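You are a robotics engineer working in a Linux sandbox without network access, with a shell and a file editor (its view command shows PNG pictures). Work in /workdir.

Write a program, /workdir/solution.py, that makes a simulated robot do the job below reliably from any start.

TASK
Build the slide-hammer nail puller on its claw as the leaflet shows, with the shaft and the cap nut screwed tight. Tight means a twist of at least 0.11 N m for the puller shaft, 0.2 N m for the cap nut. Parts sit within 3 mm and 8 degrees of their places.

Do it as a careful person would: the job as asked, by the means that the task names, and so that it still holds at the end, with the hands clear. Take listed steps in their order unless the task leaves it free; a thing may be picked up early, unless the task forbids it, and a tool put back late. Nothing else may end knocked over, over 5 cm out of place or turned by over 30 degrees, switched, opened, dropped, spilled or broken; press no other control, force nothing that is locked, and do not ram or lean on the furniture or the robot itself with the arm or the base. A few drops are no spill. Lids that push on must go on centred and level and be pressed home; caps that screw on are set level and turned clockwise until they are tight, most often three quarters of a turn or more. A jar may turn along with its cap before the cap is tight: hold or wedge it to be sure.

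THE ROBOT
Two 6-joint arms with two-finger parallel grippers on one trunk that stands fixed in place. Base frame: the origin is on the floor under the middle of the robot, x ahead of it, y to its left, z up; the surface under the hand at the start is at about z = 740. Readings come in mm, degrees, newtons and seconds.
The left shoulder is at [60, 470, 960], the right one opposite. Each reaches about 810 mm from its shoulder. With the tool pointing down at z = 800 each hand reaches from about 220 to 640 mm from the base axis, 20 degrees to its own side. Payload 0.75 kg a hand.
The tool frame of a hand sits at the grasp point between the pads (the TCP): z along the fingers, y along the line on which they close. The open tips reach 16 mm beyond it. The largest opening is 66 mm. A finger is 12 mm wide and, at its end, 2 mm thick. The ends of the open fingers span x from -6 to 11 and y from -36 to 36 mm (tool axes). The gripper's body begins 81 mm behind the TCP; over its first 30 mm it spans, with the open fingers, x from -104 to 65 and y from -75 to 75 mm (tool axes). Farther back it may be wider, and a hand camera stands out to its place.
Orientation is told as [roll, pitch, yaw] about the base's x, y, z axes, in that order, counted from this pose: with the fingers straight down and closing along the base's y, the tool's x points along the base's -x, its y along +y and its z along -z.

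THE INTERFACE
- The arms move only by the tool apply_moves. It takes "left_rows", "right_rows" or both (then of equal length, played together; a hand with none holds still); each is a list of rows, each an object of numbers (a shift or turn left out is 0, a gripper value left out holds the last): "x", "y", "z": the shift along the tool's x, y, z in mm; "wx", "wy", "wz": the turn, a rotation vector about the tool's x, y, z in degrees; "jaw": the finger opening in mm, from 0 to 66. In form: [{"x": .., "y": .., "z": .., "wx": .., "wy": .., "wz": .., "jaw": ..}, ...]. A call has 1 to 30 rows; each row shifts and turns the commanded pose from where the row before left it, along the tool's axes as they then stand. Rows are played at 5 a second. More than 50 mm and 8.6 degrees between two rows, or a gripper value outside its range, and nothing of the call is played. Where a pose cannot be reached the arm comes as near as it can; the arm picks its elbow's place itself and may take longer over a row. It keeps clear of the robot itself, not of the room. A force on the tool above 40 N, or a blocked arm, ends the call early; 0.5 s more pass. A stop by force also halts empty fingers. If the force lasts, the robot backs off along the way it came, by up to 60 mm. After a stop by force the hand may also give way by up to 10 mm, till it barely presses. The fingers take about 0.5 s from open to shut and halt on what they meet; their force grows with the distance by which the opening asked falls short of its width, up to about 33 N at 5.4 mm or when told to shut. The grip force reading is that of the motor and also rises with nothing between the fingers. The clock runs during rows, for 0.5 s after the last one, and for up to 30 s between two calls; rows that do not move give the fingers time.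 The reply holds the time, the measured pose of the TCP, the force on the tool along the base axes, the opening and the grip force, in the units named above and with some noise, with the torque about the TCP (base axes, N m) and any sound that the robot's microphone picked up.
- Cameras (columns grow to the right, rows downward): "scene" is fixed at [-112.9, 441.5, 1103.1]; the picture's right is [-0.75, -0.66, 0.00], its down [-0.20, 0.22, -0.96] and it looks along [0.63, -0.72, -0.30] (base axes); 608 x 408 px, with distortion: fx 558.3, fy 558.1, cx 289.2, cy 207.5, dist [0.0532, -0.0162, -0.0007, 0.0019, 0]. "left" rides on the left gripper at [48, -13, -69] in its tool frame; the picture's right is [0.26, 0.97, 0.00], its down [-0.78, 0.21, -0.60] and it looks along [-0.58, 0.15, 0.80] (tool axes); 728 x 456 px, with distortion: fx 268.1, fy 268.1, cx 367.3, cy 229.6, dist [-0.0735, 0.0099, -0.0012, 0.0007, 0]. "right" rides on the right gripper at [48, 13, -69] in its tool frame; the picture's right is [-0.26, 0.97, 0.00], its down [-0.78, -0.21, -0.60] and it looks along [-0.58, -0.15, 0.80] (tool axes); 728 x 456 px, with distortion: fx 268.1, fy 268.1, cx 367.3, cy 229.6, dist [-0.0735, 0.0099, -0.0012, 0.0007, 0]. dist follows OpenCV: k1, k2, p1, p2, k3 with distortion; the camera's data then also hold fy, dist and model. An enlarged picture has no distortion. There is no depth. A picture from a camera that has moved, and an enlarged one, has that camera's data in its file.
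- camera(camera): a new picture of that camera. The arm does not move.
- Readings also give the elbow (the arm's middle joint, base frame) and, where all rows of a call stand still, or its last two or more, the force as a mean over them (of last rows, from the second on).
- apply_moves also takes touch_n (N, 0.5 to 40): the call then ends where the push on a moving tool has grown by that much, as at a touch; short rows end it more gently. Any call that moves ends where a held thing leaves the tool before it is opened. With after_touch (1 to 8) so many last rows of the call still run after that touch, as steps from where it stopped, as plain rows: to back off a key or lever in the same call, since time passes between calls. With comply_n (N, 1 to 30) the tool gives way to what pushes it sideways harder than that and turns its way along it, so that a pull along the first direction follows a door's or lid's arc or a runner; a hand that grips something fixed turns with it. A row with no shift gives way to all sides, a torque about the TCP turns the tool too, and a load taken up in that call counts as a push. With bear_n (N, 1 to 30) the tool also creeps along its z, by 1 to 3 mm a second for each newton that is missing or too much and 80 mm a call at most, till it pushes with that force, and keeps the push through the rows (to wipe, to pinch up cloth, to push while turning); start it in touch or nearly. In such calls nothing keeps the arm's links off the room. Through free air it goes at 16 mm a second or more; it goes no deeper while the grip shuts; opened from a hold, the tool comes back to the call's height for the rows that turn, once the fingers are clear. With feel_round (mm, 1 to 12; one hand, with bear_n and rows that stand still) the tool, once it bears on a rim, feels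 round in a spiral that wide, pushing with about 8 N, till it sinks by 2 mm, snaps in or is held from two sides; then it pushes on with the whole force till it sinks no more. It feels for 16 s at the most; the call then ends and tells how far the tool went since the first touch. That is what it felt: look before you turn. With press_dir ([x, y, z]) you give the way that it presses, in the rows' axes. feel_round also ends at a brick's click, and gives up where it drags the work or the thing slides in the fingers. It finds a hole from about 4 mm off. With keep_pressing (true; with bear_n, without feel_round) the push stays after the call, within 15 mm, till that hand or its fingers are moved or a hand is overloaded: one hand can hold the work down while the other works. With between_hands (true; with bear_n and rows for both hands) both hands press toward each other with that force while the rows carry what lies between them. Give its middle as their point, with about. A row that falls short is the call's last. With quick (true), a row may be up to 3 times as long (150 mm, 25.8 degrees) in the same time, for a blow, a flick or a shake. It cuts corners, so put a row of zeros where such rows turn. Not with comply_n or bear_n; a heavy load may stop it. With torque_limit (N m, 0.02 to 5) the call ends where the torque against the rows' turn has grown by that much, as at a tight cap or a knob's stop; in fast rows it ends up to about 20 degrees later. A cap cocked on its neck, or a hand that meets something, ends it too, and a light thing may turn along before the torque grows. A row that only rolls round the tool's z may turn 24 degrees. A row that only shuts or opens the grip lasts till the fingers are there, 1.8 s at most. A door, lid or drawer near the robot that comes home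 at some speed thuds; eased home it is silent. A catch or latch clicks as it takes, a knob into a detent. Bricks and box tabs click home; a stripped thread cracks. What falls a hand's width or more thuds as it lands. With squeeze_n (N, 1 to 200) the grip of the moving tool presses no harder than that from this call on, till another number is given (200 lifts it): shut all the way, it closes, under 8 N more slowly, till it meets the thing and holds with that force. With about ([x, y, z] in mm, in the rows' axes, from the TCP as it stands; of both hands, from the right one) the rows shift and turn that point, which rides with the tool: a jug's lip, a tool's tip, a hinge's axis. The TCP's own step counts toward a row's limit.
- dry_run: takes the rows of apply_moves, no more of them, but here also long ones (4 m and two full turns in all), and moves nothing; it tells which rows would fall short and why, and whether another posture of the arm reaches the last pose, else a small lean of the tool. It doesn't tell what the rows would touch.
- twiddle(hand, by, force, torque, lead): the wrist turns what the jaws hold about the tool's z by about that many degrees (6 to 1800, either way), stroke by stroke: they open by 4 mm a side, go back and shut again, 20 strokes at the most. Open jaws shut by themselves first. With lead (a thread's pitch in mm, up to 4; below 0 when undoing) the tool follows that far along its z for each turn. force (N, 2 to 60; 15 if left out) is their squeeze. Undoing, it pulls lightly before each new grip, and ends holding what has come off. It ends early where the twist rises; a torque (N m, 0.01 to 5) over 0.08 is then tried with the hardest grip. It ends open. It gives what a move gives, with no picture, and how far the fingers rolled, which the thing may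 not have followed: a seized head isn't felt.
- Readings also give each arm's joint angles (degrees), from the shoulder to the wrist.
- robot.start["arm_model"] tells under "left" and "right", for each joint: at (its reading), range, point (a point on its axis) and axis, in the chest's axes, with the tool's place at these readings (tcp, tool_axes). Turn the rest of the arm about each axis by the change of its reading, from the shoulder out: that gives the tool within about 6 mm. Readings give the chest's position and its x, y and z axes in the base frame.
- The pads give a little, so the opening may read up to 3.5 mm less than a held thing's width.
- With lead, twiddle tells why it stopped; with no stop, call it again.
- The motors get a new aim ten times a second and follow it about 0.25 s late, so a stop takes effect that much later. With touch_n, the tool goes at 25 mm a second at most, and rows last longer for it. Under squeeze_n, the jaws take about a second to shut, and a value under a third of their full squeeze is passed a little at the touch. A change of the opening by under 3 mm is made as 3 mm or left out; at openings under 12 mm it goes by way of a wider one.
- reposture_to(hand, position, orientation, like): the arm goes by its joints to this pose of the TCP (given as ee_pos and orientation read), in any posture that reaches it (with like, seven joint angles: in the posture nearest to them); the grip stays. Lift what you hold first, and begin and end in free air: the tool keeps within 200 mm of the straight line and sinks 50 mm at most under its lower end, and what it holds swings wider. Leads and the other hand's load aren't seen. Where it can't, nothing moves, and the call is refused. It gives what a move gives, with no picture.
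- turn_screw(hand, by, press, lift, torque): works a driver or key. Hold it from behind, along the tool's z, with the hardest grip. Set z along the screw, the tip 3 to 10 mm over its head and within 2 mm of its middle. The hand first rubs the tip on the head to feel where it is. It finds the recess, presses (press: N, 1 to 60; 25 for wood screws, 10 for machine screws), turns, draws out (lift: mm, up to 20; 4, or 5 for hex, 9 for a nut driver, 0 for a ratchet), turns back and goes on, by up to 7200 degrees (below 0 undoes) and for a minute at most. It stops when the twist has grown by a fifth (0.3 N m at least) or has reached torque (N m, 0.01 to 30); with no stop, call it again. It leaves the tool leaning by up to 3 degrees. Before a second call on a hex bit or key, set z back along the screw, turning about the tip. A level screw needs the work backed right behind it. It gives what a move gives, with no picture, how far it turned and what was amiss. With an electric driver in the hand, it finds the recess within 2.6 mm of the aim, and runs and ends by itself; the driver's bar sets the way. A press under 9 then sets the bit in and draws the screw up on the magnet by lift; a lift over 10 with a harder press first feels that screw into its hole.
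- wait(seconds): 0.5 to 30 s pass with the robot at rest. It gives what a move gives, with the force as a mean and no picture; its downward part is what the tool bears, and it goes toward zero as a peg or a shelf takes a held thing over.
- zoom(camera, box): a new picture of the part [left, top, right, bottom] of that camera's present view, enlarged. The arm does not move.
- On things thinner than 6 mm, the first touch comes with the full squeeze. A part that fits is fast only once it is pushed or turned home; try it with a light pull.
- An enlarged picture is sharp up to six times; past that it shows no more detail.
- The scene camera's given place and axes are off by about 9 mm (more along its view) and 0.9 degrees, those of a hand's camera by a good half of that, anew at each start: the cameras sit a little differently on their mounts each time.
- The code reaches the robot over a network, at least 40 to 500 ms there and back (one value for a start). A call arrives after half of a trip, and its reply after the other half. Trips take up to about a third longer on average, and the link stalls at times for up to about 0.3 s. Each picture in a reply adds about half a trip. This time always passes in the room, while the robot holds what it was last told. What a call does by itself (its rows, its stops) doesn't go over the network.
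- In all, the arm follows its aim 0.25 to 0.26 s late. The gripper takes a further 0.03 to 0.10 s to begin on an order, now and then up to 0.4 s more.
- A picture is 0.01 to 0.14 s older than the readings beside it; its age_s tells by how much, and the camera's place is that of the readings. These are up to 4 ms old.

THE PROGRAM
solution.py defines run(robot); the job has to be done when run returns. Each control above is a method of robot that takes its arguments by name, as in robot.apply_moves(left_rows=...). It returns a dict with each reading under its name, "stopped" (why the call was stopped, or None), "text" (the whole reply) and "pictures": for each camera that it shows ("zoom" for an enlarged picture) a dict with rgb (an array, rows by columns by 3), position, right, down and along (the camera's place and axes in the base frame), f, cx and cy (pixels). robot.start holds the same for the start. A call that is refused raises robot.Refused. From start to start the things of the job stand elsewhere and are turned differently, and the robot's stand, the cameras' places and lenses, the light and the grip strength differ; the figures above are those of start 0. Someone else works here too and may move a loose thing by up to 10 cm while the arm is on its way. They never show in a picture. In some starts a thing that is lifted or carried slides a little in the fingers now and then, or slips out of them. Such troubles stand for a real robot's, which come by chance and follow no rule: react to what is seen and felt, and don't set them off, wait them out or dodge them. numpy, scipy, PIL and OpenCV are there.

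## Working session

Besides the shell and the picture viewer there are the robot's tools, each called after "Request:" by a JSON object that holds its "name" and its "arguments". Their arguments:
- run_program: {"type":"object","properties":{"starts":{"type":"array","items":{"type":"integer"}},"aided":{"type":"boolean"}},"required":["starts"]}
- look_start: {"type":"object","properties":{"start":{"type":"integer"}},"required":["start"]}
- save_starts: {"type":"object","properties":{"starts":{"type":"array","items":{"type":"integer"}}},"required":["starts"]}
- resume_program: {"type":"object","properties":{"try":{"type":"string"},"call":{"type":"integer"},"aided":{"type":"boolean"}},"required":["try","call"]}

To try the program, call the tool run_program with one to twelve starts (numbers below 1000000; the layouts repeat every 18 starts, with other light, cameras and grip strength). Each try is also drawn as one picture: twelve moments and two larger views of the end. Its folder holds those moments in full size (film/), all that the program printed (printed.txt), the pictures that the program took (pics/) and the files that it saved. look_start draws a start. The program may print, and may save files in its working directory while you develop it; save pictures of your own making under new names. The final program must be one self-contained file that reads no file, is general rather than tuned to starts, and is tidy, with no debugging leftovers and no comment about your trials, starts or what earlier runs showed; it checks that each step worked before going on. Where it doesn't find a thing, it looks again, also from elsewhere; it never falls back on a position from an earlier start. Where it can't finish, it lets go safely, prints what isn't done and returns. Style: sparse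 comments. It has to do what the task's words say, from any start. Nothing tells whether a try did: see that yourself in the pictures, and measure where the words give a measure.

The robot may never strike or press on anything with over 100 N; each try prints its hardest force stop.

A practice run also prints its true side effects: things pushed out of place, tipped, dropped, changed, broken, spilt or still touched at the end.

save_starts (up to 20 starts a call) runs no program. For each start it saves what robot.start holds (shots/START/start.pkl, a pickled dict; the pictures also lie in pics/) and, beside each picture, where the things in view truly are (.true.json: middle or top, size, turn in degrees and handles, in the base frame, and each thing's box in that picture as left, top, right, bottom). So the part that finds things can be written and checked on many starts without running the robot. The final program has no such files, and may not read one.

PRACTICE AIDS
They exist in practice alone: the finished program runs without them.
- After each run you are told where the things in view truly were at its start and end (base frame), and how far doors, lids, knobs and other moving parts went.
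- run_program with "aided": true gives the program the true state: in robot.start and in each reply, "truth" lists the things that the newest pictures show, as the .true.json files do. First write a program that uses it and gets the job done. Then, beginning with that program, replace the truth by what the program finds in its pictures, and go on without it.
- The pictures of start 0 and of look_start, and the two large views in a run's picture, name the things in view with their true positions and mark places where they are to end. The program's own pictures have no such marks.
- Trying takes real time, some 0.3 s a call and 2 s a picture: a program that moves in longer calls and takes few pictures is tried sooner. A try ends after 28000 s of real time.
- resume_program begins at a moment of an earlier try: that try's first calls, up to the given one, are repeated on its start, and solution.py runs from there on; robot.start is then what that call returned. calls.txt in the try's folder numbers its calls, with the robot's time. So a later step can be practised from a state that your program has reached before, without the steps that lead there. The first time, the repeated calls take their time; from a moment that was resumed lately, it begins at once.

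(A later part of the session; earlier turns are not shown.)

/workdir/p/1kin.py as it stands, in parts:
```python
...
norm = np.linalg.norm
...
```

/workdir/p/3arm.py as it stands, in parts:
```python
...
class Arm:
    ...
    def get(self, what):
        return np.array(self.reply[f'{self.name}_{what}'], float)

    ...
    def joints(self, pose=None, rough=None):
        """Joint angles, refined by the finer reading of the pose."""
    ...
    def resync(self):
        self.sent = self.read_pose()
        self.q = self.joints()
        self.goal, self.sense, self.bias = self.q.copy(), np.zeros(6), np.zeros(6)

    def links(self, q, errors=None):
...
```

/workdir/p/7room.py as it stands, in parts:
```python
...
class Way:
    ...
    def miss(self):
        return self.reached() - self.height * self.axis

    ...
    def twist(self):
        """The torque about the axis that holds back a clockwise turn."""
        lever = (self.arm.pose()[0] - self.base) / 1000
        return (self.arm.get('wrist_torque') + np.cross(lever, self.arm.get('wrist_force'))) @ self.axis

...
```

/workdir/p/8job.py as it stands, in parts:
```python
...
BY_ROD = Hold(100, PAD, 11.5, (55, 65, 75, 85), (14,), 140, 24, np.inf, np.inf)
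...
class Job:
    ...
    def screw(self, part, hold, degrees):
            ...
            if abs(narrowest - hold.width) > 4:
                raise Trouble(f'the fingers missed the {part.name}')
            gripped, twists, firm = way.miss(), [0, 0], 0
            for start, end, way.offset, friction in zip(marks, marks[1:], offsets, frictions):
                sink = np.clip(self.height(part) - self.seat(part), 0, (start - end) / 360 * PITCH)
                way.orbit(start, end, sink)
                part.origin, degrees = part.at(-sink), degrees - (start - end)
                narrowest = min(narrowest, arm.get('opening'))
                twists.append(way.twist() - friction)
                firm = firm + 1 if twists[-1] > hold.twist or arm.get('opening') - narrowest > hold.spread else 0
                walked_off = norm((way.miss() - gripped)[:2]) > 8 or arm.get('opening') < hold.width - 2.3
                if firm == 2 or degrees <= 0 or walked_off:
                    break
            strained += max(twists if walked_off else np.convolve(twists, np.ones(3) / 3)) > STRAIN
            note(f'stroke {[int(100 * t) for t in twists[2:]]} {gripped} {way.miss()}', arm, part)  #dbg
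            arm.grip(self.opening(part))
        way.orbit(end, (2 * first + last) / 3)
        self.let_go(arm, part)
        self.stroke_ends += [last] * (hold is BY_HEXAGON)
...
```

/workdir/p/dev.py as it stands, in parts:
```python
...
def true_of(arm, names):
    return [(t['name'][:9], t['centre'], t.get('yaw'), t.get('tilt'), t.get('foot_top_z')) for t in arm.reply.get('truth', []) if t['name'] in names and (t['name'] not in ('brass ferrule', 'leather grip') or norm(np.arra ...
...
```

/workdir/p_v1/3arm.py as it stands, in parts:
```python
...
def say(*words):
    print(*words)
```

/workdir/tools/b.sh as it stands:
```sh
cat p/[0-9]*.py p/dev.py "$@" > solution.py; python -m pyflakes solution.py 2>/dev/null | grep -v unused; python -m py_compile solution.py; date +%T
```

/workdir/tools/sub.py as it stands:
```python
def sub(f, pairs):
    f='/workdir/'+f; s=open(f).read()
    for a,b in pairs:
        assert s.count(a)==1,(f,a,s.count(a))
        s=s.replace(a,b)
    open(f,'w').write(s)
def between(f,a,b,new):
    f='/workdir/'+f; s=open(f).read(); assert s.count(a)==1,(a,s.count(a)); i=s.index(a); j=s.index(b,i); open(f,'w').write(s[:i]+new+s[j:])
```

```bash
cd /workdir; cat > /tmp/e.py <<'E'
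exec(open('tools/sub.py').read())
sub('p/8job.py',[
("""                twists.append(way.twist() - friction)
""","""                twists.append(way.twist() - friction)
                if twists[-1] > 0.08 and hold is not BY_ROD: say('  mark', end, round(twists[-1], 2), arm.get('opening'), way.miss() - gripped, [t[2] for t in true_of(arm, [part.name, self.shaft.name])])  #dbg
"""),
])
sub('p/3arm.py',[
("""        self.q = self.joints()
        if amiss:
""","""        if not amiss and norm(self.sent[0] - self.get('ee_pos')) > 80:
            amiss = 'the hand is far behind its command'
        self.q = self.joints()
        if amiss:
"""),
])
E
python /tmp/e.py; sh tools/b.sh
```

```text
14:36:02
```

Request:
{"name": "run_program", "arguments": {"starts": [110,111,112,113,114,115,116,117,123,124], "aided": true}}

```text
start 110: the program ran to its end; ended at 1776 s after 871 calls; force stops 0; side effects: none; picture: runs/034_start110/film.png
truly, at the start (base frame, mm): anvil ring middle [595.0, -302.0, 744.0], turned 131.0 degrees; rubber buffer middle [534.0, -66.0, 745.0], turned 124.0 degrees; sliding weight middle [430.0, -274.0, 769.0], turned -27.0 degrees; stop collar middle [346.0, -9.0, 746.0], turned 52.0 degrees; brass ferrule middle [491.0, 76.0, 744.0], turned -45.0 degrees; leather grip middle [287.0, 61.0, 749.0], turned -130.0 degrees; white spacer middle [463.0, -40.0, 744.0], turned 89.0 degrees; leather grip middle [447.0, -344.0, 749.0], turned 138.0 degrees; brass ferrule middle [348.0, -178.0, 744.0], turned 115.0 degrees; puller shaft middle [286.0, -160.0, 760.0], turned -180.0 degrees; cap nut middle [425.0, 14.0, 750.0], turned -114.0 degrees; wax middle [315.0, 175.0, 749.0], turned -78.0 degrees; pins middle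 [405.0, 175.0, 749.0], turned -95.0 degrees; brads middle [495.0, 170.0, 749.0], turned -81.0 degrees; puller claw middle [450.0, -131.0, 765.0], turned -90.0 degrees; blue card box right front ear middle [324.0, 270.0, 741.0], turned to -0.0 degrees (shut 90.0, open 0.0)
truly, at the end (base frame, mm): anvil ring middle [450.0, -150.0, 797.0], turned 85.0 degrees; rubber buffer middle [450.0, -150.0, 806.0], turned 133.0 degrees; sliding weight middle [431.0, -276.0, 769.0], turned -26.0 degrees; stop collar middle [346.0, -9.0, 746.0], turned 52.0 degrees; brass ferrule middle [491.0, 76.0, 744.0], turned -45.0 degrees; leather grip middle [287.0, 61.0, 749.0], turned -130.0 degrees; white spacer middle [463.0, -40.0, 744.0], turned 89.0 degrees; leather grip middle [447.0, -344.0, 749.0], turned 138.0 degrees; brass ferrule middle [348.0, -178.0, 744.0], turned 115.0 degrees; puller shaft middle [450.0, -150.0, 886.0], turned 28.0 degrees; cap nut middle [425.0, 14.0, 750.0], turned -114.0 degrees; tote end middle [410.0, -477.0, 827.0], turned -90.0 degrees; tote end middle [410.0, -519.0, 827.0], turned -90.0 degrees; cross divider middle [410.0, -561.0, 770.0], turned -90.0 degrees; cross divider middle [410.0, -603.0, 770.0], turned -90.0 degrees; blue card box middle [419.0, 380.0, 741.0], turned -90.0 degrees
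truly, parts that move: blue card box right front ear turns from 90 (shut) to 0 (open) degrees: -0 at the start, -0 to -0 on the way, -0 at the end; blue card box left front ear turns from 90 (shut) to 0 (open) degrees: -0 at the start, -0 to -0 on the way, -0 at the end; blue card box inner wall turns from 90 (shut) to 0 (open) degrees: 0 at the start, 0 to 0 on the way, 0 at the end; blue card box wall top turns from 90 (shut) to 0 (open) degrees: -0 at the start, -0 to -0 on the way, -0 at the end; blue card box front wall turns from 90 (shut) to 0 (open) degrees: -0 at the start, -0 to -0 on the way, -0 at the end; blue card box right back ear turns from 90 (shut) to 0 (open) degrees: 0 at the start, 0 to 0 on the way, 0 at the end; blue card box back wall turns from 90 (shut) to 0 (open) degrees: -0 at the start, -0 to -0 on the way, -0 at the end; blue card box right side turns from 90 (shut) to 0 (open) degrees: 0 at the start, 0 to 0 on the way, 0 at the end

start 111: the program ran to its end; ended at 1815 s after 999 calls; force stops 0; side effects: none; picture: runs/034_start111/film.png
truly, at the start (base frame, mm): anvil ring middle [348.0, -203.0, 744.0], turned -141.0 degrees; rubber buffer middle [415.0, -226.0, 745.0], turned -145.0 degrees; sliding weight middle [552.0, -125.0, 769.0], turned 16.0 degrees; stop collar middle [295.0, 152.0, 746.0], turned -28.0 degrees; brass ferrule middle [493.0, -229.0, 744.0], turned 82.0 degrees; leather grip middle [466.0, 18.0, 749.0], turned -124.0 degrees; white spacer middle [322.0, -263.0, 744.0], turned 14.0 degrees; leather grip middle [437.0, -290.0, 749.0], turned 112.0 degrees; brass ferrule middle [491.0, -281.0, 744.0], turned 82.0 degrees; puller shaft middle [286.0, -111.0, 760.0], turned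 180.0 degrees; cap nut middle [284.0, 42.0, 750.0], turned 44.0 degrees; puller claw middle [450.0, -81.0, 765.0], turned -90.0 degrees; tote end middle [410.0, -427.0, 827.0], turned -90.0 degrees; tote end middle [410.0, -469.0, 827.0], turned -90.0 degrees; wax middle [315.0, 225.0, 749.0], turned -78.0 degrees; pins middle [405.0, 225.0, 749.0], turned -95.0 degrees
truly, at the end (base frame, mm): anvil ring middle [450.0, -97.0, 796.0], turned 169.0 degrees; rubber buffer middle [450.0, -97.0, 806.0], turned -130.0 degrees; sliding weight middle [449.0, -97.0, 840.0], turned -32.0 degrees; stop collar middle [450.0, -96.0, 921.0], turned -69.0 degrees; brass ferrule middle [450.0, -96.0, 986.0], turned -40.0 degrees; leather grip middle [450.0, -96.0, 945.0], turned -92.0 degrees; white spacer middle [450.0, -96.0, 959.0], turned 160.0 degrees; leather grip middle [450.0, -96.0, 972.0], turned -88.0 degrees; brass ferrule middle [450.0, -97.0, 931.0], turned -21.0 degrees; puller shaft middle [450.0, -97.0, 886.0], turned 34.0 degrees; cap nut middle [450.0, -97.0, 1001.0], turned -40.0 degrees; tote end middle [410.0, -469.0, 827.0], turned -90.0 degrees; tote end middle [410.0, -427.0, 827.0], turned -90.0 degrees; blue card box wall top middle [299.0, 430.0, 741.0], turned to -0.0 degrees (shut 90.0, open 0.0); cross divider middle [410.0, -511.0, 770.0], turned -90.0 degrees; blue card box front wall middle [326.0, 430.0, 741.0], turned to -0.0 degrees (shut 90.0, open 0.0)
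truly, parts that move: blue card box inner wall turns from 90 (shut) to 0 (open) degrees: 0 at the start, 0 to 0 on the way, 0 at the end; blue card box wall top turns from 90 (shut) to 0 (open) degrees: -0 at the start, -0 to -0 on the way, -0 at the end; blue card box front wall turns from 90 (shut) to 0 (open) degrees: -0 at the start, -0 to -0 on the way, -0 at the end; blue card box right front ear turns from 90 (shut) to 0 (open) degrees: -0 at the start, -0 to -0 on the way, -0 at the end; blue card box right back ear turns from 90 (shut) to 0 (open) degrees: 0 at the start, 0 to 0 on the way, 0 at the end; blue card box right side turns from 90 (shut) to 0 (open) degrees: 0 at the start, 0 to 0 on the way, 0 at the end; blue card box right lid wing turns from 90 (shut) to 0 (open) degrees: 0 at the start, 0 to 0 on the way, 0 at the end; blue card box back wall turns from 90 (shut) to 0 (open) degrees: -0 at the start, -0 to -0 on the way, -0 at the end

start 112: the program ran to its end; ended at 922 s after 406 calls; force stops 0; side effects: none; picture: runs/034_start112/film.png
truly, at the start (base frame, mm): anvil ring middle [489.0, 46.0, 744.0], turned 76.0 degrees; rubber buffer middle [563.0, -147.0, 745.0], turned 163.0 degrees; sliding weight middle [559.0, -205.0, 769.0], turned 71.0 degrees; stop collar middle [548.0, 100.0, 746.0], turned 29.0 degrees; brass ferrule middle [379.0, -116.0, 744.0], turned 30.0 degrees; leather grip middle [458.0, 139.0, 749.0], turned -86.0 degrees; white spacer middle [335.0, -58.0, 744.0], turned -102.0 degrees; leather grip middle [455.0, -195.0, 749.0], turned 35.0 degrees; brass ferrule middle [397.0, 30.0, 744.0], turned 172.0 degrees; puller shaft middle [286.0, -111.0, 760.0], turned 180.0 degrees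; cap nut middle [423.0, -280.0, 750.0], turned -166.0 degrees; wax middle [315.0, 225.0, 749.0], turned -78.0 degrees; puller claw middle [450.0, -81.0, 765.0], turned -90.0 degrees; pins middle [405.0, 225.0, 749.0], turned -95.0 degrees; tote end middle [410.0, -427.0, 827.0], turned -90.0 degrees; brads middle [495.0, 220.0, 749.0], turned -81.0 degrees
truly, at the end (base frame, mm): anvil ring middle [489.0, 46.0, 744.0], turned 76.0 degrees; rubber buffer middle [576.0, -138.0, 745.0], turned 165.0 degrees; sliding weight middle [559.0, -205.0, 769.0], turned 71.0 degrees; stop collar middle [548.0, 100.0, 746.0], turned 29.0 degrees; brass ferrule middle [379.0, -116.0, 744.0], turned 30.0 degrees; leather grip middle [458.0, 139.0, 749.0], turned -86.0 degrees; white spacer middle [335.0, -58.0, 744.0], turned -102.0 degrees; leather grip middle [455.0, -195.0, 749.0], turned 35.0 degrees; brass ferrule middle [397.0, 30.0, 744.0], turned 172.0 degrees; puller shaft middle [286.0, -111.0, 760.0], turned 180.0 degrees; cap nut middle [423.0, -280.0, 750.0], turned -166.0 degrees; tote end middle [410.0, -469.0, 827.0], turned -90.0 degrees; tote end middle [410.0, -427.0, 827.0], turned -90.0 degrees; cross divider middle [410.0, -511.0, 770.0], turned -90.0 degrees; cross divider middle [410.0, -553.0, 770.0], turned -90.0 degrees; blue card box right side middle [419.0, 319.0, 741.0], turned to 0.0 degrees (shut 90.0, open 0.0)
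truly, parts that move: blue card box inner wall turns from 90 (shut) to 0 (open) degrees: 0 at the start, 0 to 0 on the way, 0 at the end; blue card box wall top turns from 90 (shut) to 0 (open) degrees: -0 at the start, -0 to -0 on the way, -0 at the end; blue card box front wall turns from 90 (shut) to 0 (open) degrees: -0 at the start, -0 to -0 on the way, -0 at the end; blue card box left front ear turns from 90 (shut) to 0 (open) degrees: -0 at the start, -0 to -0 on the way, -0 at the end; blue card box right front ear turns from 90 (shut) to 0 (open) degrees: -0 at the start, -0 to -0 on the way, -0 at the end; blue card box right back ear turns from 90 (shut) to 0 (open) degrees: 0 at the start, 0 to 0 on the way, 0 at the end; blue card box right side turns from 90 (shut) to 0 (open) degrees: 0 at the start, 0 to 0 on the way, 0 at the end; blue card box right lid wing turns from 90 (shut) to 0 (open) degrees: 0 at the start, 0 to 0 on the way, 0 at the end

start 113: the program ran to its end; ended at 1817 s after 1051 calls; force stops 0; side effects: none; picture: runs/034_start113/film.png
truly, at the start (base frame, mm): anvil ring middle [522.0, -183.0, 744.0], turned -119.0 degrees; rubber buffer middle [436.0, 119.0, 745.0], turned 52.0 degrees; sliding weight middle [460.0, -252.0, 769.0], turned 2.0 degrees; stop collar middle [369.0, -14.0, 746.0], turned -152.0 degrees; brass ferrule middle [588.0, -116.0, 744.0], turned 6.0 degrees; leather grip middle [408.0, 42.0, 749.0], turned 16.0 degrees; white spacer middle [535.0, -277.0, 744.0], turned -40.0 degrees; leather grip middle [513.0, 29.0, 749.0], turned 60.0 degrees; brass ferrule middle [533.0, -108.0, 744.0], turned 108.0 degrees; puller shaft middle [286.0, -111.0, 760.0], turned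 180.0 degrees; cap nut middle [346.0, 95.0, 750.0], turned -157.0 degrees; tote end middle [410.0, -427.0, 827.0], turned -90.0 degrees; puller claw middle [450.0, -81.0, 765.0], turned -90.0 degrees; tote end middle [410.0, -469.0, 827.0], turned -90.0 degrees; wax middle [315.0, 225.0, 749.0], turned -78.0 degrees; pins middle [405.0, 225.0, 749.0], turned -95.0 degrees
truly, at the end (base frame, mm): anvil ring middle [450.0, -98.0, 796.0], turned 57.0 degrees; rubber buffer middle [450.0, -99.0, 806.0], turned -15.0 degrees; sliding weight middle [449.0, -99.0, 840.0], turned -5.0 degrees; stop collar middle [449.0, -98.0, 921.0], turned -96.0 degrees; brass ferrule middle [450.0, -99.0, 986.0], turned -6.0 degrees; leather grip middle [450.0, -98.0, 972.0], turned -3.0 degrees; white spacer middle [450.0, -98.0, 959.0], turned 81.0 degrees; leather grip middle [450.0, -98.0, 945.0], turned 108.0 degrees; brass ferrule middle [450.0, -98.0, 931.0], turned -156.0 degrees; puller shaft middle [450.0, -98.0, 886.0], turned 24.0 degrees; cap nut middle [450.0, -98.0, 1001.0], turned 158.0 degrees; tote end middle [410.0, -469.0, 827.0], turned -90.0 degrees; tote end middle [410.0, -427.0, 827.0], turned -90.0 degrees; blue card box inner wall middle [272.0, 430.0, 741.0], turned to 0.0 degrees (shut 90.0, open 0.0); cross divider middle [410.0, -511.0, 770.0], turned -90.0 degrees; blue card box wall top middle [299.0, 430.0, 741.0], turned to -0.0 degrees (shut 90.0, open 0.0)
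truly, parts that move: blue card box inner wall turns from 90 (shut) to 0 (open) degrees: 0 at the start, 0 to 0 on the way, 0 at the end; blue card box wall top turns from 90 (shut) to 0 (open) degrees: -0 at the start, -0 to -0 on the way, -0 at the end; blue card box right front ear turns from 90 (shut) to 0 (open) degrees: -0 at the start, -0 to -0 on the way, -0 at the end; blue card box front wall turns from 90 (shut) to 0 (open) degrees: -0 at the start, -0 to -0 on the way, -0 at the end; blue card box right back ear turns from 90 (shut) to 0 (open) degrees: 0 at the start, 0 to 0 on the way, 0 at the end; blue card box right side turns from 90 (shut) to 0 (open) degrees: 0 at the start, 0 to 0 on the way, 0 at the end; blue card box right lid wing turns from 90 (shut) to 0 (open) degrees: 0 at the start, 0 to 0 on the way, 0 at the end; blue card box back wall turns from 90 (shut) to 0 (open) degrees: -0 at the start, -0 to -0 on the way, -0 at the end

start 114: the program ran to its end; ended at 1425 s after 960 calls; force stops 0; side effects: none; picture: runs/034_start114/film.png
truly, at the start (base frame, mm): anvil ring middle [340.0, -77.0, 744.0], turned 148.0 degrees; rubber buffer middle [449.0, 67.0, 745.0], turned 78.0 degrees; sliding weight middle [585.0, -219.0, 769.0], turned -50.0 degrees; stop collar middle [521.0, 35.0, 746.0], turned -62.0 degrees; brass ferrule middle [567.0, -113.0, 744.0], turned -124.0 degrees; leather grip middle [397.0, 13.0, 749.0], turned 21.0 degrees; white spacer middle [518.0, 110.0, 744.0], turned 170.0 degrees; leather grip middle [385.0, -219.0, 749.0], turned 173.0 degrees; brass ferrule middle [491.0, -286.0, 744.0], turned 125.0 degrees; puller shaft middle [286.0, -110.0, 760.0], turned -180.0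 degrees; cap nut middle [344.0, 59.0, 750.0], turned -139.0 degrees; wax middle [315.0, 225.0, 749.0], turned -78.0 degrees; pins middle [405.0, 225.0, 749.0], turned -95.0 degrees; tote end middle [410.0, -427.0, 827.0], turned -90.0 degrees; puller claw middle [450.0, -81.0, 765.0], turned -90.0 degrees; brads middle [495.0, 220.0, 749.0], turned -81.0 degrees
truly, at the end (base frame, mm): anvil ring middle [449.0, -98.0, 796.0], turned -132.0 degrees; rubber buffer middle [450.0, -98.0, 806.0], turned 138.0 degrees; sliding weight middle [450.0, -98.0, 840.0], turned -15.0 degrees; stop collar middle [450.0, -98.0, 921.0], turned -22.0 degrees; brass ferrule middle [450.0, -98.0, 986.0], turned -160.0 degrees; leather grip middle [450.0, -98.0, 945.0], turned 76.0 degrees; white spacer middle [450.0, -98.0, 959.0], turned 87.0 degrees; leather grip middle [450.0, -98.0, 972.0], turned 17.0 degrees; brass ferrule middle [450.0, -98.0, 931.0], turned -60.0 degrees; puller shaft middle [450.0, -98.0, 886.0], turned 34.0 degrees; cap nut middle [450.0, -98.0, 1001.0], turned 165.0 degrees; tote end middle [410.0, -469.0, 827.0], turned -90.0 degrees; tote end middle [410.0, -427.0, 827.0], turned -90.0 degrees; cross divider middle [410.0, -511.0, 770.0], turned -90.0 degrees; blue card box inner wall middle [272.0, 430.0, 741.0], turned to 0.0 degrees (shut 90.0, open 0.0); blue card box wall top middle [298.0, 430.0, 741.0], turned to -0.0 degrees (shut 90.0, open 0.0)
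truly, parts that move: blue card box inner wall turns from 90 (shut) to 0 (open) degrees: 0 at the start, 0 to 0 on the way, 0 at the end; blue card box wall top turns from 90 (shut) to 0 (open) degrees: -0 at the start, -0 to -0 on the way, -0 at the end; blue card box front wall turns from 90 (shut) to 0 (open) degrees: -0 at the start, -0 to -0 on the way, -0 at the end; blue card box right front ear turns from 90 (shut) to 0 (open) degrees: -0 at the start, -0 to -0 on the way, -0 at the end; blue card box right back ear turns from 90 (shut) to 0 (open) degrees: 0 at the start, 0 to 0 on the way, 0 at the end; blue card box right side turns from 90 (shut) to 0 (open) degrees: 0 at the start, 0 to 0 on the way, 0 at the end; blue card box right lid wing turns from 90 (shut) to 0 (open) degrees: 0 at the start, 0 to 0 on the way, 0 at the end; blue card box back wall turns from 90 (shut) to 0 (open) degrees: -0 at the start, -0 to -0 on the way, -0 at the end

start 115: the program ran to its end; ended at 1909 s after 999 calls; force stops 0; side effects: none; picture: runs/034_start115/film.png
truly, at the start (base frame, mm): anvil ring middle [591.0, -147.0, 744.0], turned -132.0 degrees; rubber buffer middle [399.0, 92.0, 745.0], turned -106.0 degrees; sliding weight middle [538.0, -254.0, 769.0], turned 14.0 degrees; stop collar middle [528.0, 67.0, 746.0], turned 148.0 degrees; brass ferrule middle [461.0, 16.0, 744.0], turned -32.0 degrees; leather grip middle [578.0, -70.0, 749.0], turned -46.0 degrees; white spacer middle [349.0, -183.0, 744.0], turned -6.0 degrees; leather grip middle [582.0, 13.0, 749.0], turned 0.0 degrees; brass ferrule middle [388.0, 5.0, 744.0], turned -179.0 degrees; puller shaft middle [286.0, -111.0, 760.0], turned 180.0 degrees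; cap nut middle [470.0, -230.0, 750.0], turned -62.0 degrees; tote end middle [410.0, -427.0, 827.0], turned -90.0 degrees; tote end middle [410.0, -469.0, 827.0], turned -90.0 degrees; cross divider middle [410.0, -511.0, 770.0], turned -90.0 degrees; wax middle [315.0, 225.0, 749.0], turned -78.0 degrees; cross divider middle [410.0, -553.0, 770.0], turned -90.0 degrees
truly, at the end (base frame, mm): anvil ring middle [450.0, -95.0, 796.0], turned -101.0 degrees; rubber buffer middle [450.0, -96.0, 806.0], turned -115.0 degrees; sliding weight middle [449.0, -96.0, 840.0], turned 57.0 degrees; stop collar middle [450.0, -95.0, 921.0], turned 123.0 degrees; brass ferrule middle [450.0, -96.0, 931.0], turned 8.0 degrees; leather grip middle [450.0, -95.0, 945.0], turned -86.0 degrees; white spacer middle [450.0, -95.0, 959.0], turned -126.0 degrees; leather grip middle [450.0, -96.0, 972.0], turned 15.0 degrees; brass ferrule middle [450.0, -96.0, 986.0], turned -163.0 degrees; puller shaft middle [450.0, -96.0, 886.0], turned 25.0 degrees; cap nut middle [450.0, -96.0, 1001.0], turned 109.0 degrees; tote end middle [410.0, -469.0, 827.0], turned -90.0 degrees; tote end middle [410.0, -427.0, 827.0], turned -90.0 degrees; blue card box inner wall middle [272.0, 430.0, 741.0], turned to 0.0 degrees (shut 90.0, open 0.0); blue card box wall top middle [299.0, 430.0, 741.0], turned to -0.0 degrees (shut 90.0, open 0.0); blue card box front wall middle [326.0, 430.0, 741.0], turned to -0.0 degrees (shut 90.0, open 0.0)
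truly, parts that move: blue card box inner wall turns from 90 (shut) to 0 (open) degrees: 0 at the start, 0 to 0 on the way, 0 at the end; blue card box wall top turns from 90 (shut) to 0 (open) degrees: -0 at the start, -0 to -0 on the way, -0 at the end; blue card box front wall turns from 90 (shut) to 0 (open) degrees: -0 at the start, -0 to -0 on the way, -0 at the end; blue card box right front ear turns from 90 (shut) to 0 (open) degrees: -0 at the start, -0 to -0 on the way, -0 at the end; blue card box right back ear turns from 90 (shut) to 0 (open) degrees: 0 at the start, 0 to 0 on the way, 0 at the end; blue card box right side turns from 90 (shut) to 0 (open) degrees: 0 at the start, 0 to 0 on the way, 0 at the end; blue card box right lid wing turns from 90 (shut) to 0 (open) degrees: 0 at the start, 0 to 0 on the way, 0 at the end; blue card box back wall turns from 90 (shut) to 0 (open) degrees: -0 at the start, -0 to -0 on the way, -0 at the end

start 116: the program ran to its end; ended at 2309 s after 1298 calls; force stops 0; side effects: none; picture: runs/034_start116/film.png
truly, at the start (base frame, mm): anvil ring middle [552.0, -237.0, 744.0], turned 180.0 degrees; rubber buffer middle [513.0, -46.0, 745.0], turned 42.0 degrees; sliding weight middle [423.0, -306.0, 769.0], turned -34.0 degrees; stop collar middle [436.0, -243.0, 746.0], turned -5.0 degrees; brass ferrule middle [410.0, -115.0, 744.0], turned -29.0 degrees; leather grip middle [383.0, -189.0, 749.0], turned 70.0 degrees; white spacer middle [499.0, -241.0, 744.0], turned 11.0 degrees; leather grip middle [535.0, -298.0, 749.0], turned -50.0 degrees; brass ferrule middle [317.0, 41.0, 744.0], turned 140.0 degrees; puller shaft middle [336.0, -161.0, 760.0], turned 180.0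 degrees; cap nut middle [510.0, 76.0, 750.0], turned -152.0 degrees; wax middle [365.0, 175.0, 749.0], turned -78.0 degrees; tote end middle [460.0, -477.0, 827.0], turned -90.0 degrees; pins middle [455.0, 175.0, 749.0], turned -95.0 degrees; puller claw middle [500.0, -131.0, 765.0], turned -90.0 degrees; tote end middle [460.0, -519.0, 827.0], turned -90.0 degrees
truly, at the end (base frame, mm): anvil ring middle [500.0, -149.0, 796.0], turned 163.0 degrees; rubber buffer middle [500.0, -150.0, 806.0], turned 55.0 degrees; sliding weight middle [500.0, -149.0, 840.0], turned -73.0 degrees; stop collar middle [500.0, -149.0, 921.0], turned -64.0 degrees; brass ferrule middle [500.0, -150.0, 931.0], turned -2.0 degrees; leather grip middle [500.0, -150.0, 945.0], turned -39.0 degrees; white spacer middle [500.0, -149.0, 959.0], turned -89.0 degrees; leather grip middle [500.0, -150.0, 972.0], turned -135.0 degrees; brass ferrule middle [500.0, -150.0, 986.0], turned 73.0 degrees; puller shaft middle [500.0, -150.0, 886.0], turned 32.0 degrees; cap nut middle [500.0, -150.0, 1001.0], turned 173.0 degrees; tote end middle [460.0, -477.0, 827.0], turned -90.0 degrees; tote end middle [460.0, -519.0, 827.0], turned -90.0 degrees; blue card box inner wall middle [322.0, 380.0, 741.0], turned to 0.0 degrees (shut 90.0, open 0.0); blue card box wall top middle [349.0, 380.0, 741.0], turned to -0.0 degrees (shut 90.0, open 0.0); blue card box front wall middle [376.0, 380.0, 741.0], turned to -0.0 degrees (shut 90.0, open 0.0)
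truly, parts that move: blue card box left front ear turns from 90 (shut) to 0 (open) degrees: -0 at the start, -0 to -0 on the way, -0 at the end; blue card box inner wall turns from 90 (shut) to 0 (open) degrees: 0 at the start, 0 to 0 on the way, 0 at the end; blue card box wall top turns from 90 (shut) to 0 (open) degrees: -0 at the start, -0 to -0 on the way, -0 at the end; blue card box front wall turns from 90 (shut) to 0 (open) degrees: -0 at the start, -0 to -0 on the way, -0 at the end; blue card box right front ear turns from 90 (shut) to 0 (open) degrees: -0 at the start, -0 to -0 on the way, -0 at the end; blue card box right side turns from 90 (shut) to 0 (open) degrees: 0 at the start, 0 to 0 on the way, 0 at the end; blue card box right back ear turns from 90 (shut) to 0 (open) degrees: 0 at the start, 0 to 0 on the way, 0 at the end; blue card box back wall turns from 90 (shut) to 0 (open) degrees: -0 at the start, -0 to -0 on the way, -0 at the end

start 117: the program ran to its end; ended at 1686 s after 837 calls; force stops 0; side effects: none; picture: runs/034_start117/film.png
truly, at the start (base frame, mm): anvil ring middle [272.0, -298.0, 744.0], turned 4.0 degrees; rubber buffer middle [233.0, -211.0, 745.0], turned -72.0 degrees; sliding weight middle [462.0, -326.0, 769.0], turned -56.0 degrees; stop collar middle [535.0, -5.0, 746.0], turned -31.0 degrees; brass ferrule middle [351.0, -111.0, 744.0], turned -18.0 degrees; leather grip middle [587.0, -88.0, 749.0], turned 39.0 degrees; white spacer middle [458.0, -27.0, 744.0], turned -66.0 degrees; leather grip middle [593.0, -229.0, 749.0], turned -42.0 degrees; brass ferrule middle [504.0, -254.0, 744.0], turned -104.0 degrees; puller shaft middle [286.0, -161.0, 760.0], turned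 180.0 degrees; cap nut middle [359.0, 16.0, 750.0], turned -179.0 degrees; tote end middle [410.0, -477.0, 827.0], turned -90.0 degrees; tote end middle [410.0, -519.0, 827.0], turned -90.0 degrees; wax middle [315.0, 175.0, 749.0], turned -78.0 degrees; cross divider middle [410.0, -561.0, 770.0], turned -90.0 degrees; pins middle [405.0, 175.0, 749.0], turned -95.0 degrees
truly, at the end (base frame, mm): anvil ring middle [451.0, -150.0, 797.0], turned 172.0 degrees; rubber buffer middle [450.0, -150.0, 806.0], turned 167.0 degrees; sliding weight middle [465.0, -324.0, 769.0], turned -55.0 degrees; stop collar middle [535.0, -5.0, 746.0], turned -31.0 degrees; brass ferrule middle [351.0, -111.0, 744.0], turned -18.0 degrees; leather grip middle [285.0, 75.0, 749.0], turned 144.0 degrees; white spacer middle [458.0, -27.0, 744.0], turned -66.0 degrees; leather grip middle [593.0, -229.0, 749.0], turned -42.0 degrees; brass ferrule middle [504.0, -254.0, 744.0], turned -104.0 degrees; puller shaft middle [450.0, -150.0, 886.0], turned 28.0 degrees; cap nut middle [359.0, 16.0, 750.0], turned -179.0 degrees; tote end middle [410.0, -477.0, 827.0], turned -90.0 degrees; tote end middle [410.0, -519.0, 827.0], turned -90.0 degrees; cross divider middle [410.0, -561.0, 770.0], turned -90.0 degrees; cross divider middle [410.0, -603.0, 770.0], turned -90.0 degrees; blue card box middle [419.0, 380.0, 741.0], turned -90.0 degrees
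truly, parts that move: blue card box left front ear turns from 90 (shut) to 0 (open) degrees: -0 at the start, -0 to -0 on the way, -0 at the end; blue card box inner wall turns from 90 (shut) to 0 (open) degrees: 0 at the start, 0 to 0 on the way, 0 at the end; blue card box wall top turns from 90 (shut) to 0 (open) degrees: -0 at the start, -0 to -0 on the way, -0 at the end; blue card box front wall turns from 90 (shut) to 0 (open) degrees: -0 at the start, -0 to -0 on the way, -0 at the end; blue card box right front ear turns from 90 (shut) to 0 (open) degrees: -0 at the start, -0 to -0 on the way, -0 at the end; blue card box right back ear turns from 90 (shut) to 0 (open) degrees: 0 at the start, 0 to 0 on the way, 0 at the end; blue card box back wall turns from 90 (shut) to 0 (open) degrees: -0 at the start, -0 to -0 on the way, -0 at the end; blue card box right side turns from 90 (shut) to 0 (open) degrees: 0 at the start, 0 to 0 on the way, 0 at the end

start 123: the program ran to its end; ended at 1444 s after 1023 calls; force stops 0; side effects: none; picture: runs/034_start123/film.png
truly, at the start (base frame, mm): anvil ring middle [439.0, 15.0, 744.0], turned -80.0 degrees; rubber buffer middle [499.0, -99.0, 745.0], turned 156.0 degrees; sliding weight middle [642.0, 89.0, 769.0], turned -8.0 degrees; stop collar middle [356.0, 204.0, 746.0], turned -68.0 degrees; brass ferrule middle [441.0, -133.0, 744.0], turned -146.0 degrees; leather grip middle [569.0, 188.0, 749.0], turned -88.0 degrees; white spacer middle [437.0, 68.0, 744.0], turned 55.0 degrees; leather grip middle [505.0, 107.0, 749.0], turned 35.0 degrees; brass ferrule middle [569.0, -192.0, 744.0], turned -61.0 degrees; puller shaft middle [386.0, -10.0, 760.0], turned -180.0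 degrees; cap nut middle [478.0, 171.0, 750.0], turned 87.0 degrees; blue card box left front ear middle [424.0, 641.0, 741.0], turned to -0.0 degrees (shut 90.0, open 0.0); tote end middle [510.0, -327.0, 827.0], turned -90.0 degrees; blue card box inner wall middle [371.0, 530.0, 741.0], turned to 0.0 degrees (shut 90.0, open 0.0); blue card box wall top middle [398.0, 530.0, 741.0], turned to -0.0 degrees (shut 90.0, open 0.0); blue card box left side middle [519.0, 641.0, 741.0], turned to 0.0 degrees (shut 90.0, open 0.0)
truly, at the end (base frame, mm): anvil ring middle [550.0, 0.0, 796.0], turned -16.0 degrees; rubber buffer middle [550.0, 1.0, 806.0], turned 120.0 degrees; sliding weight middle [551.0, 1.0, 840.0], turned -27.0 degrees; stop collar middle [550.0, 0.0, 921.0], turned -76.0 degrees; brass ferrule middle [550.0, 0.0, 931.0], turned 132.0 degrees; leather grip middle [550.0, 0.0, 972.0], turned -171.0 degrees; white spacer middle [550.0, 0.0, 959.0], turned 100.0 degrees; leather grip middle [550.0, 0.0, 945.0], turned 50.0 degrees; brass ferrule middle [550.0, 0.0, 986.0], turned 24.0 degrees; puller shaft middle [550.0, 1.0, 886.0], turned 42.0 degrees; cap nut middle [550.0, 1.0, 1001.0], turned 138.0 degrees; blue card box inner wall middle [371.0, 530.0, 741.0], turned to 0.0 degrees (shut 90.0, open 0.0); blue card box wall top middle [398.0, 530.0, 741.0], turned to -0.0 degrees (shut 90.0, open 0.0); blue card box right front ear middle [424.0, 420.0, 741.0], turned to -0.0 degrees (shut 90.0, open 0.0); blue card box front wall middle [426.0, 530.0, 741.0], turned to -0.0 degrees (shut 90.0, open 0.0); tote end middle [510.0, -369.0, 827.0], turned -90.0 degrees
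truly, parts that move: blue card box left front ear turns from 90 (shut) to 0 (open) degrees: -0 at the start, -0 to -0 on the way, -0 at the end; blue card box inner wall turns from 90 (shut) to 0 (open) degrees: 0 at the start, 0 to 0 on the way, 0 at the end; blue card box wall top turns from 90 (shut) to 0 (open) degrees: -0 at the start, -0 to -0 on the way, -0 at the end; blue card box left side turns from 90 (shut) to 0 (open) degrees: 0 at the start, 0 to 0 on the way, 0 at the end; blue card box right front ear turns from 90 (shut) to 0 (open) degrees: -0 at the start, -0 to -0 on the way, -0 at the end; blue card box front wall turns from 90 (shut) to 0 (open) degrees: -0 at the start, -0 to -0 on the way, -0 at the end; blue card box right side turns from 90 (shut) to 0 (open) degrees: 0 at the start, 0 to 0 on the way, 0 at the end; blue card box right back ear turns from 90 (shut) to 0 (open) degrees: 0 at the start, 0 to 0 on the way, 0 at the end

start 124: the program ran to its end; ended at 1494 s after 775 calls; force stops 0; side effects: none; picture: runs/034_start124/film.png
truly, at the start (base frame, mm): anvil ring middle [485.0, 81.0, 744.0], turned 117.0 degrees; rubber buffer middle [499.0, 170.0, 745.0], turned 44.0 degrees; sliding weight middle [393.0, -116.0, 769.0], turned -41.0 degrees; stop collar middle [557.0, 184.0, 746.0], turned -13.0 degrees; brass ferrule middle [570.0, -142.0, 744.0], turned 27.0 degrees; leather grip middle [306.0, 174.0, 749.0], turned 8.0 degrees; white spacer middle [377.0, -250.0, 744.0], turned -141.0 degrees; leather grip middle [584.0, 72.0, 749.0], turned 116.0 degrees; brass ferrule middle [466.0, -149.0, 744.0], turned -18.0 degrees; puller shaft middle [336.0, -61.0, 760.0], turned 180.0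 degrees; cap nut middle [415.0, 78.0, 750.0], turned -160.0 degrees; tote end middle [460.0, -377.0, 827.0], turned -90.0 degrees; tote end middle [460.0, -419.0, 827.0], turned -90.0 degrees; cross divider middle [460.0, -461.0, 770.0], turned -90.0 degrees; wax middle [365.0, 275.0, 749.0], turned -78.0 degrees; puller claw middle [500.0, -31.0, 765.0], turned -90.0 degrees
truly, at the end (base frame, mm): anvil ring middle [500.0, -50.0, 797.0], turned -171.0 degrees; rubber buffer middle [500.0, -50.0, 806.0], turned -8.0 degrees; sliding weight middle [382.0, -193.0, 769.0], turned -28.0 degrees; stop collar middle [557.0, 184.0, 746.0], turned -13.0 degrees; brass ferrule middle [570.0, -142.0, 744.0], turned 27.0 degrees; leather grip middle [306.0, 174.0, 749.0], turned 8.0 degrees; white spacer middle [378.0, -253.0, 744.0], turned -141.0 degrees; leather grip middle [584.0, 72.0, 749.0], turned 116.0 degrees; brass ferrule middle [466.0, -149.0, 744.0], turned -18.0 degrees; puller shaft middle [500.0, -50.0, 886.0], turned 24.0 degrees; cap nut middle [415.0, 78.0, 750.0], turned -160.0 degrees; tote end middle [460.0, -419.0, 827.0], turned -90.0 degrees; blue card box inner wall middle [322.0, 480.0, 741.0], turned to 0.0 degrees (shut 90.0, open 0.0); tote end middle [460.0, -377.0, 827.0], turned -90.0 degrees; blue card box wall top middle [349.0, 480.0, 741.0], turned to -0.0 degrees (shut 90.0, open 0.0); blue card box front wall middle [376.0, 480.0, 741.0], turned to -0.0 degrees (shut 90.0, open 0.0)
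truly, parts that move: blue card box inner wall turns from 90 (shut) to 0 (open) degrees: 0 at the start, 0 to 0 on the way, 0 at the end; blue card box wall top turns from 90 (shut) to 0 (open) degrees: -0 at the start, -0 to -0 on the way, -0 at the end; blue card box front wall turns from 90 (shut) to 0 (open) degrees: -0 at the start, -0 to -0 on the way, -0 at the end; blue card box right front ear turns from 90 (shut) to 0 (open) degrees: -0 at the start, -0 to -0 on the way, -0 at the end; blue card box right side turns from 90 (shut) to 0 (open) degrees: 0 at the start, 0 to 0 on the way, 0 at the end; blue card box right back ear turns from 90 (shut) to 0 (open) degrees: 0 at the start, 0 to 0 on the way, 0 at the end
```

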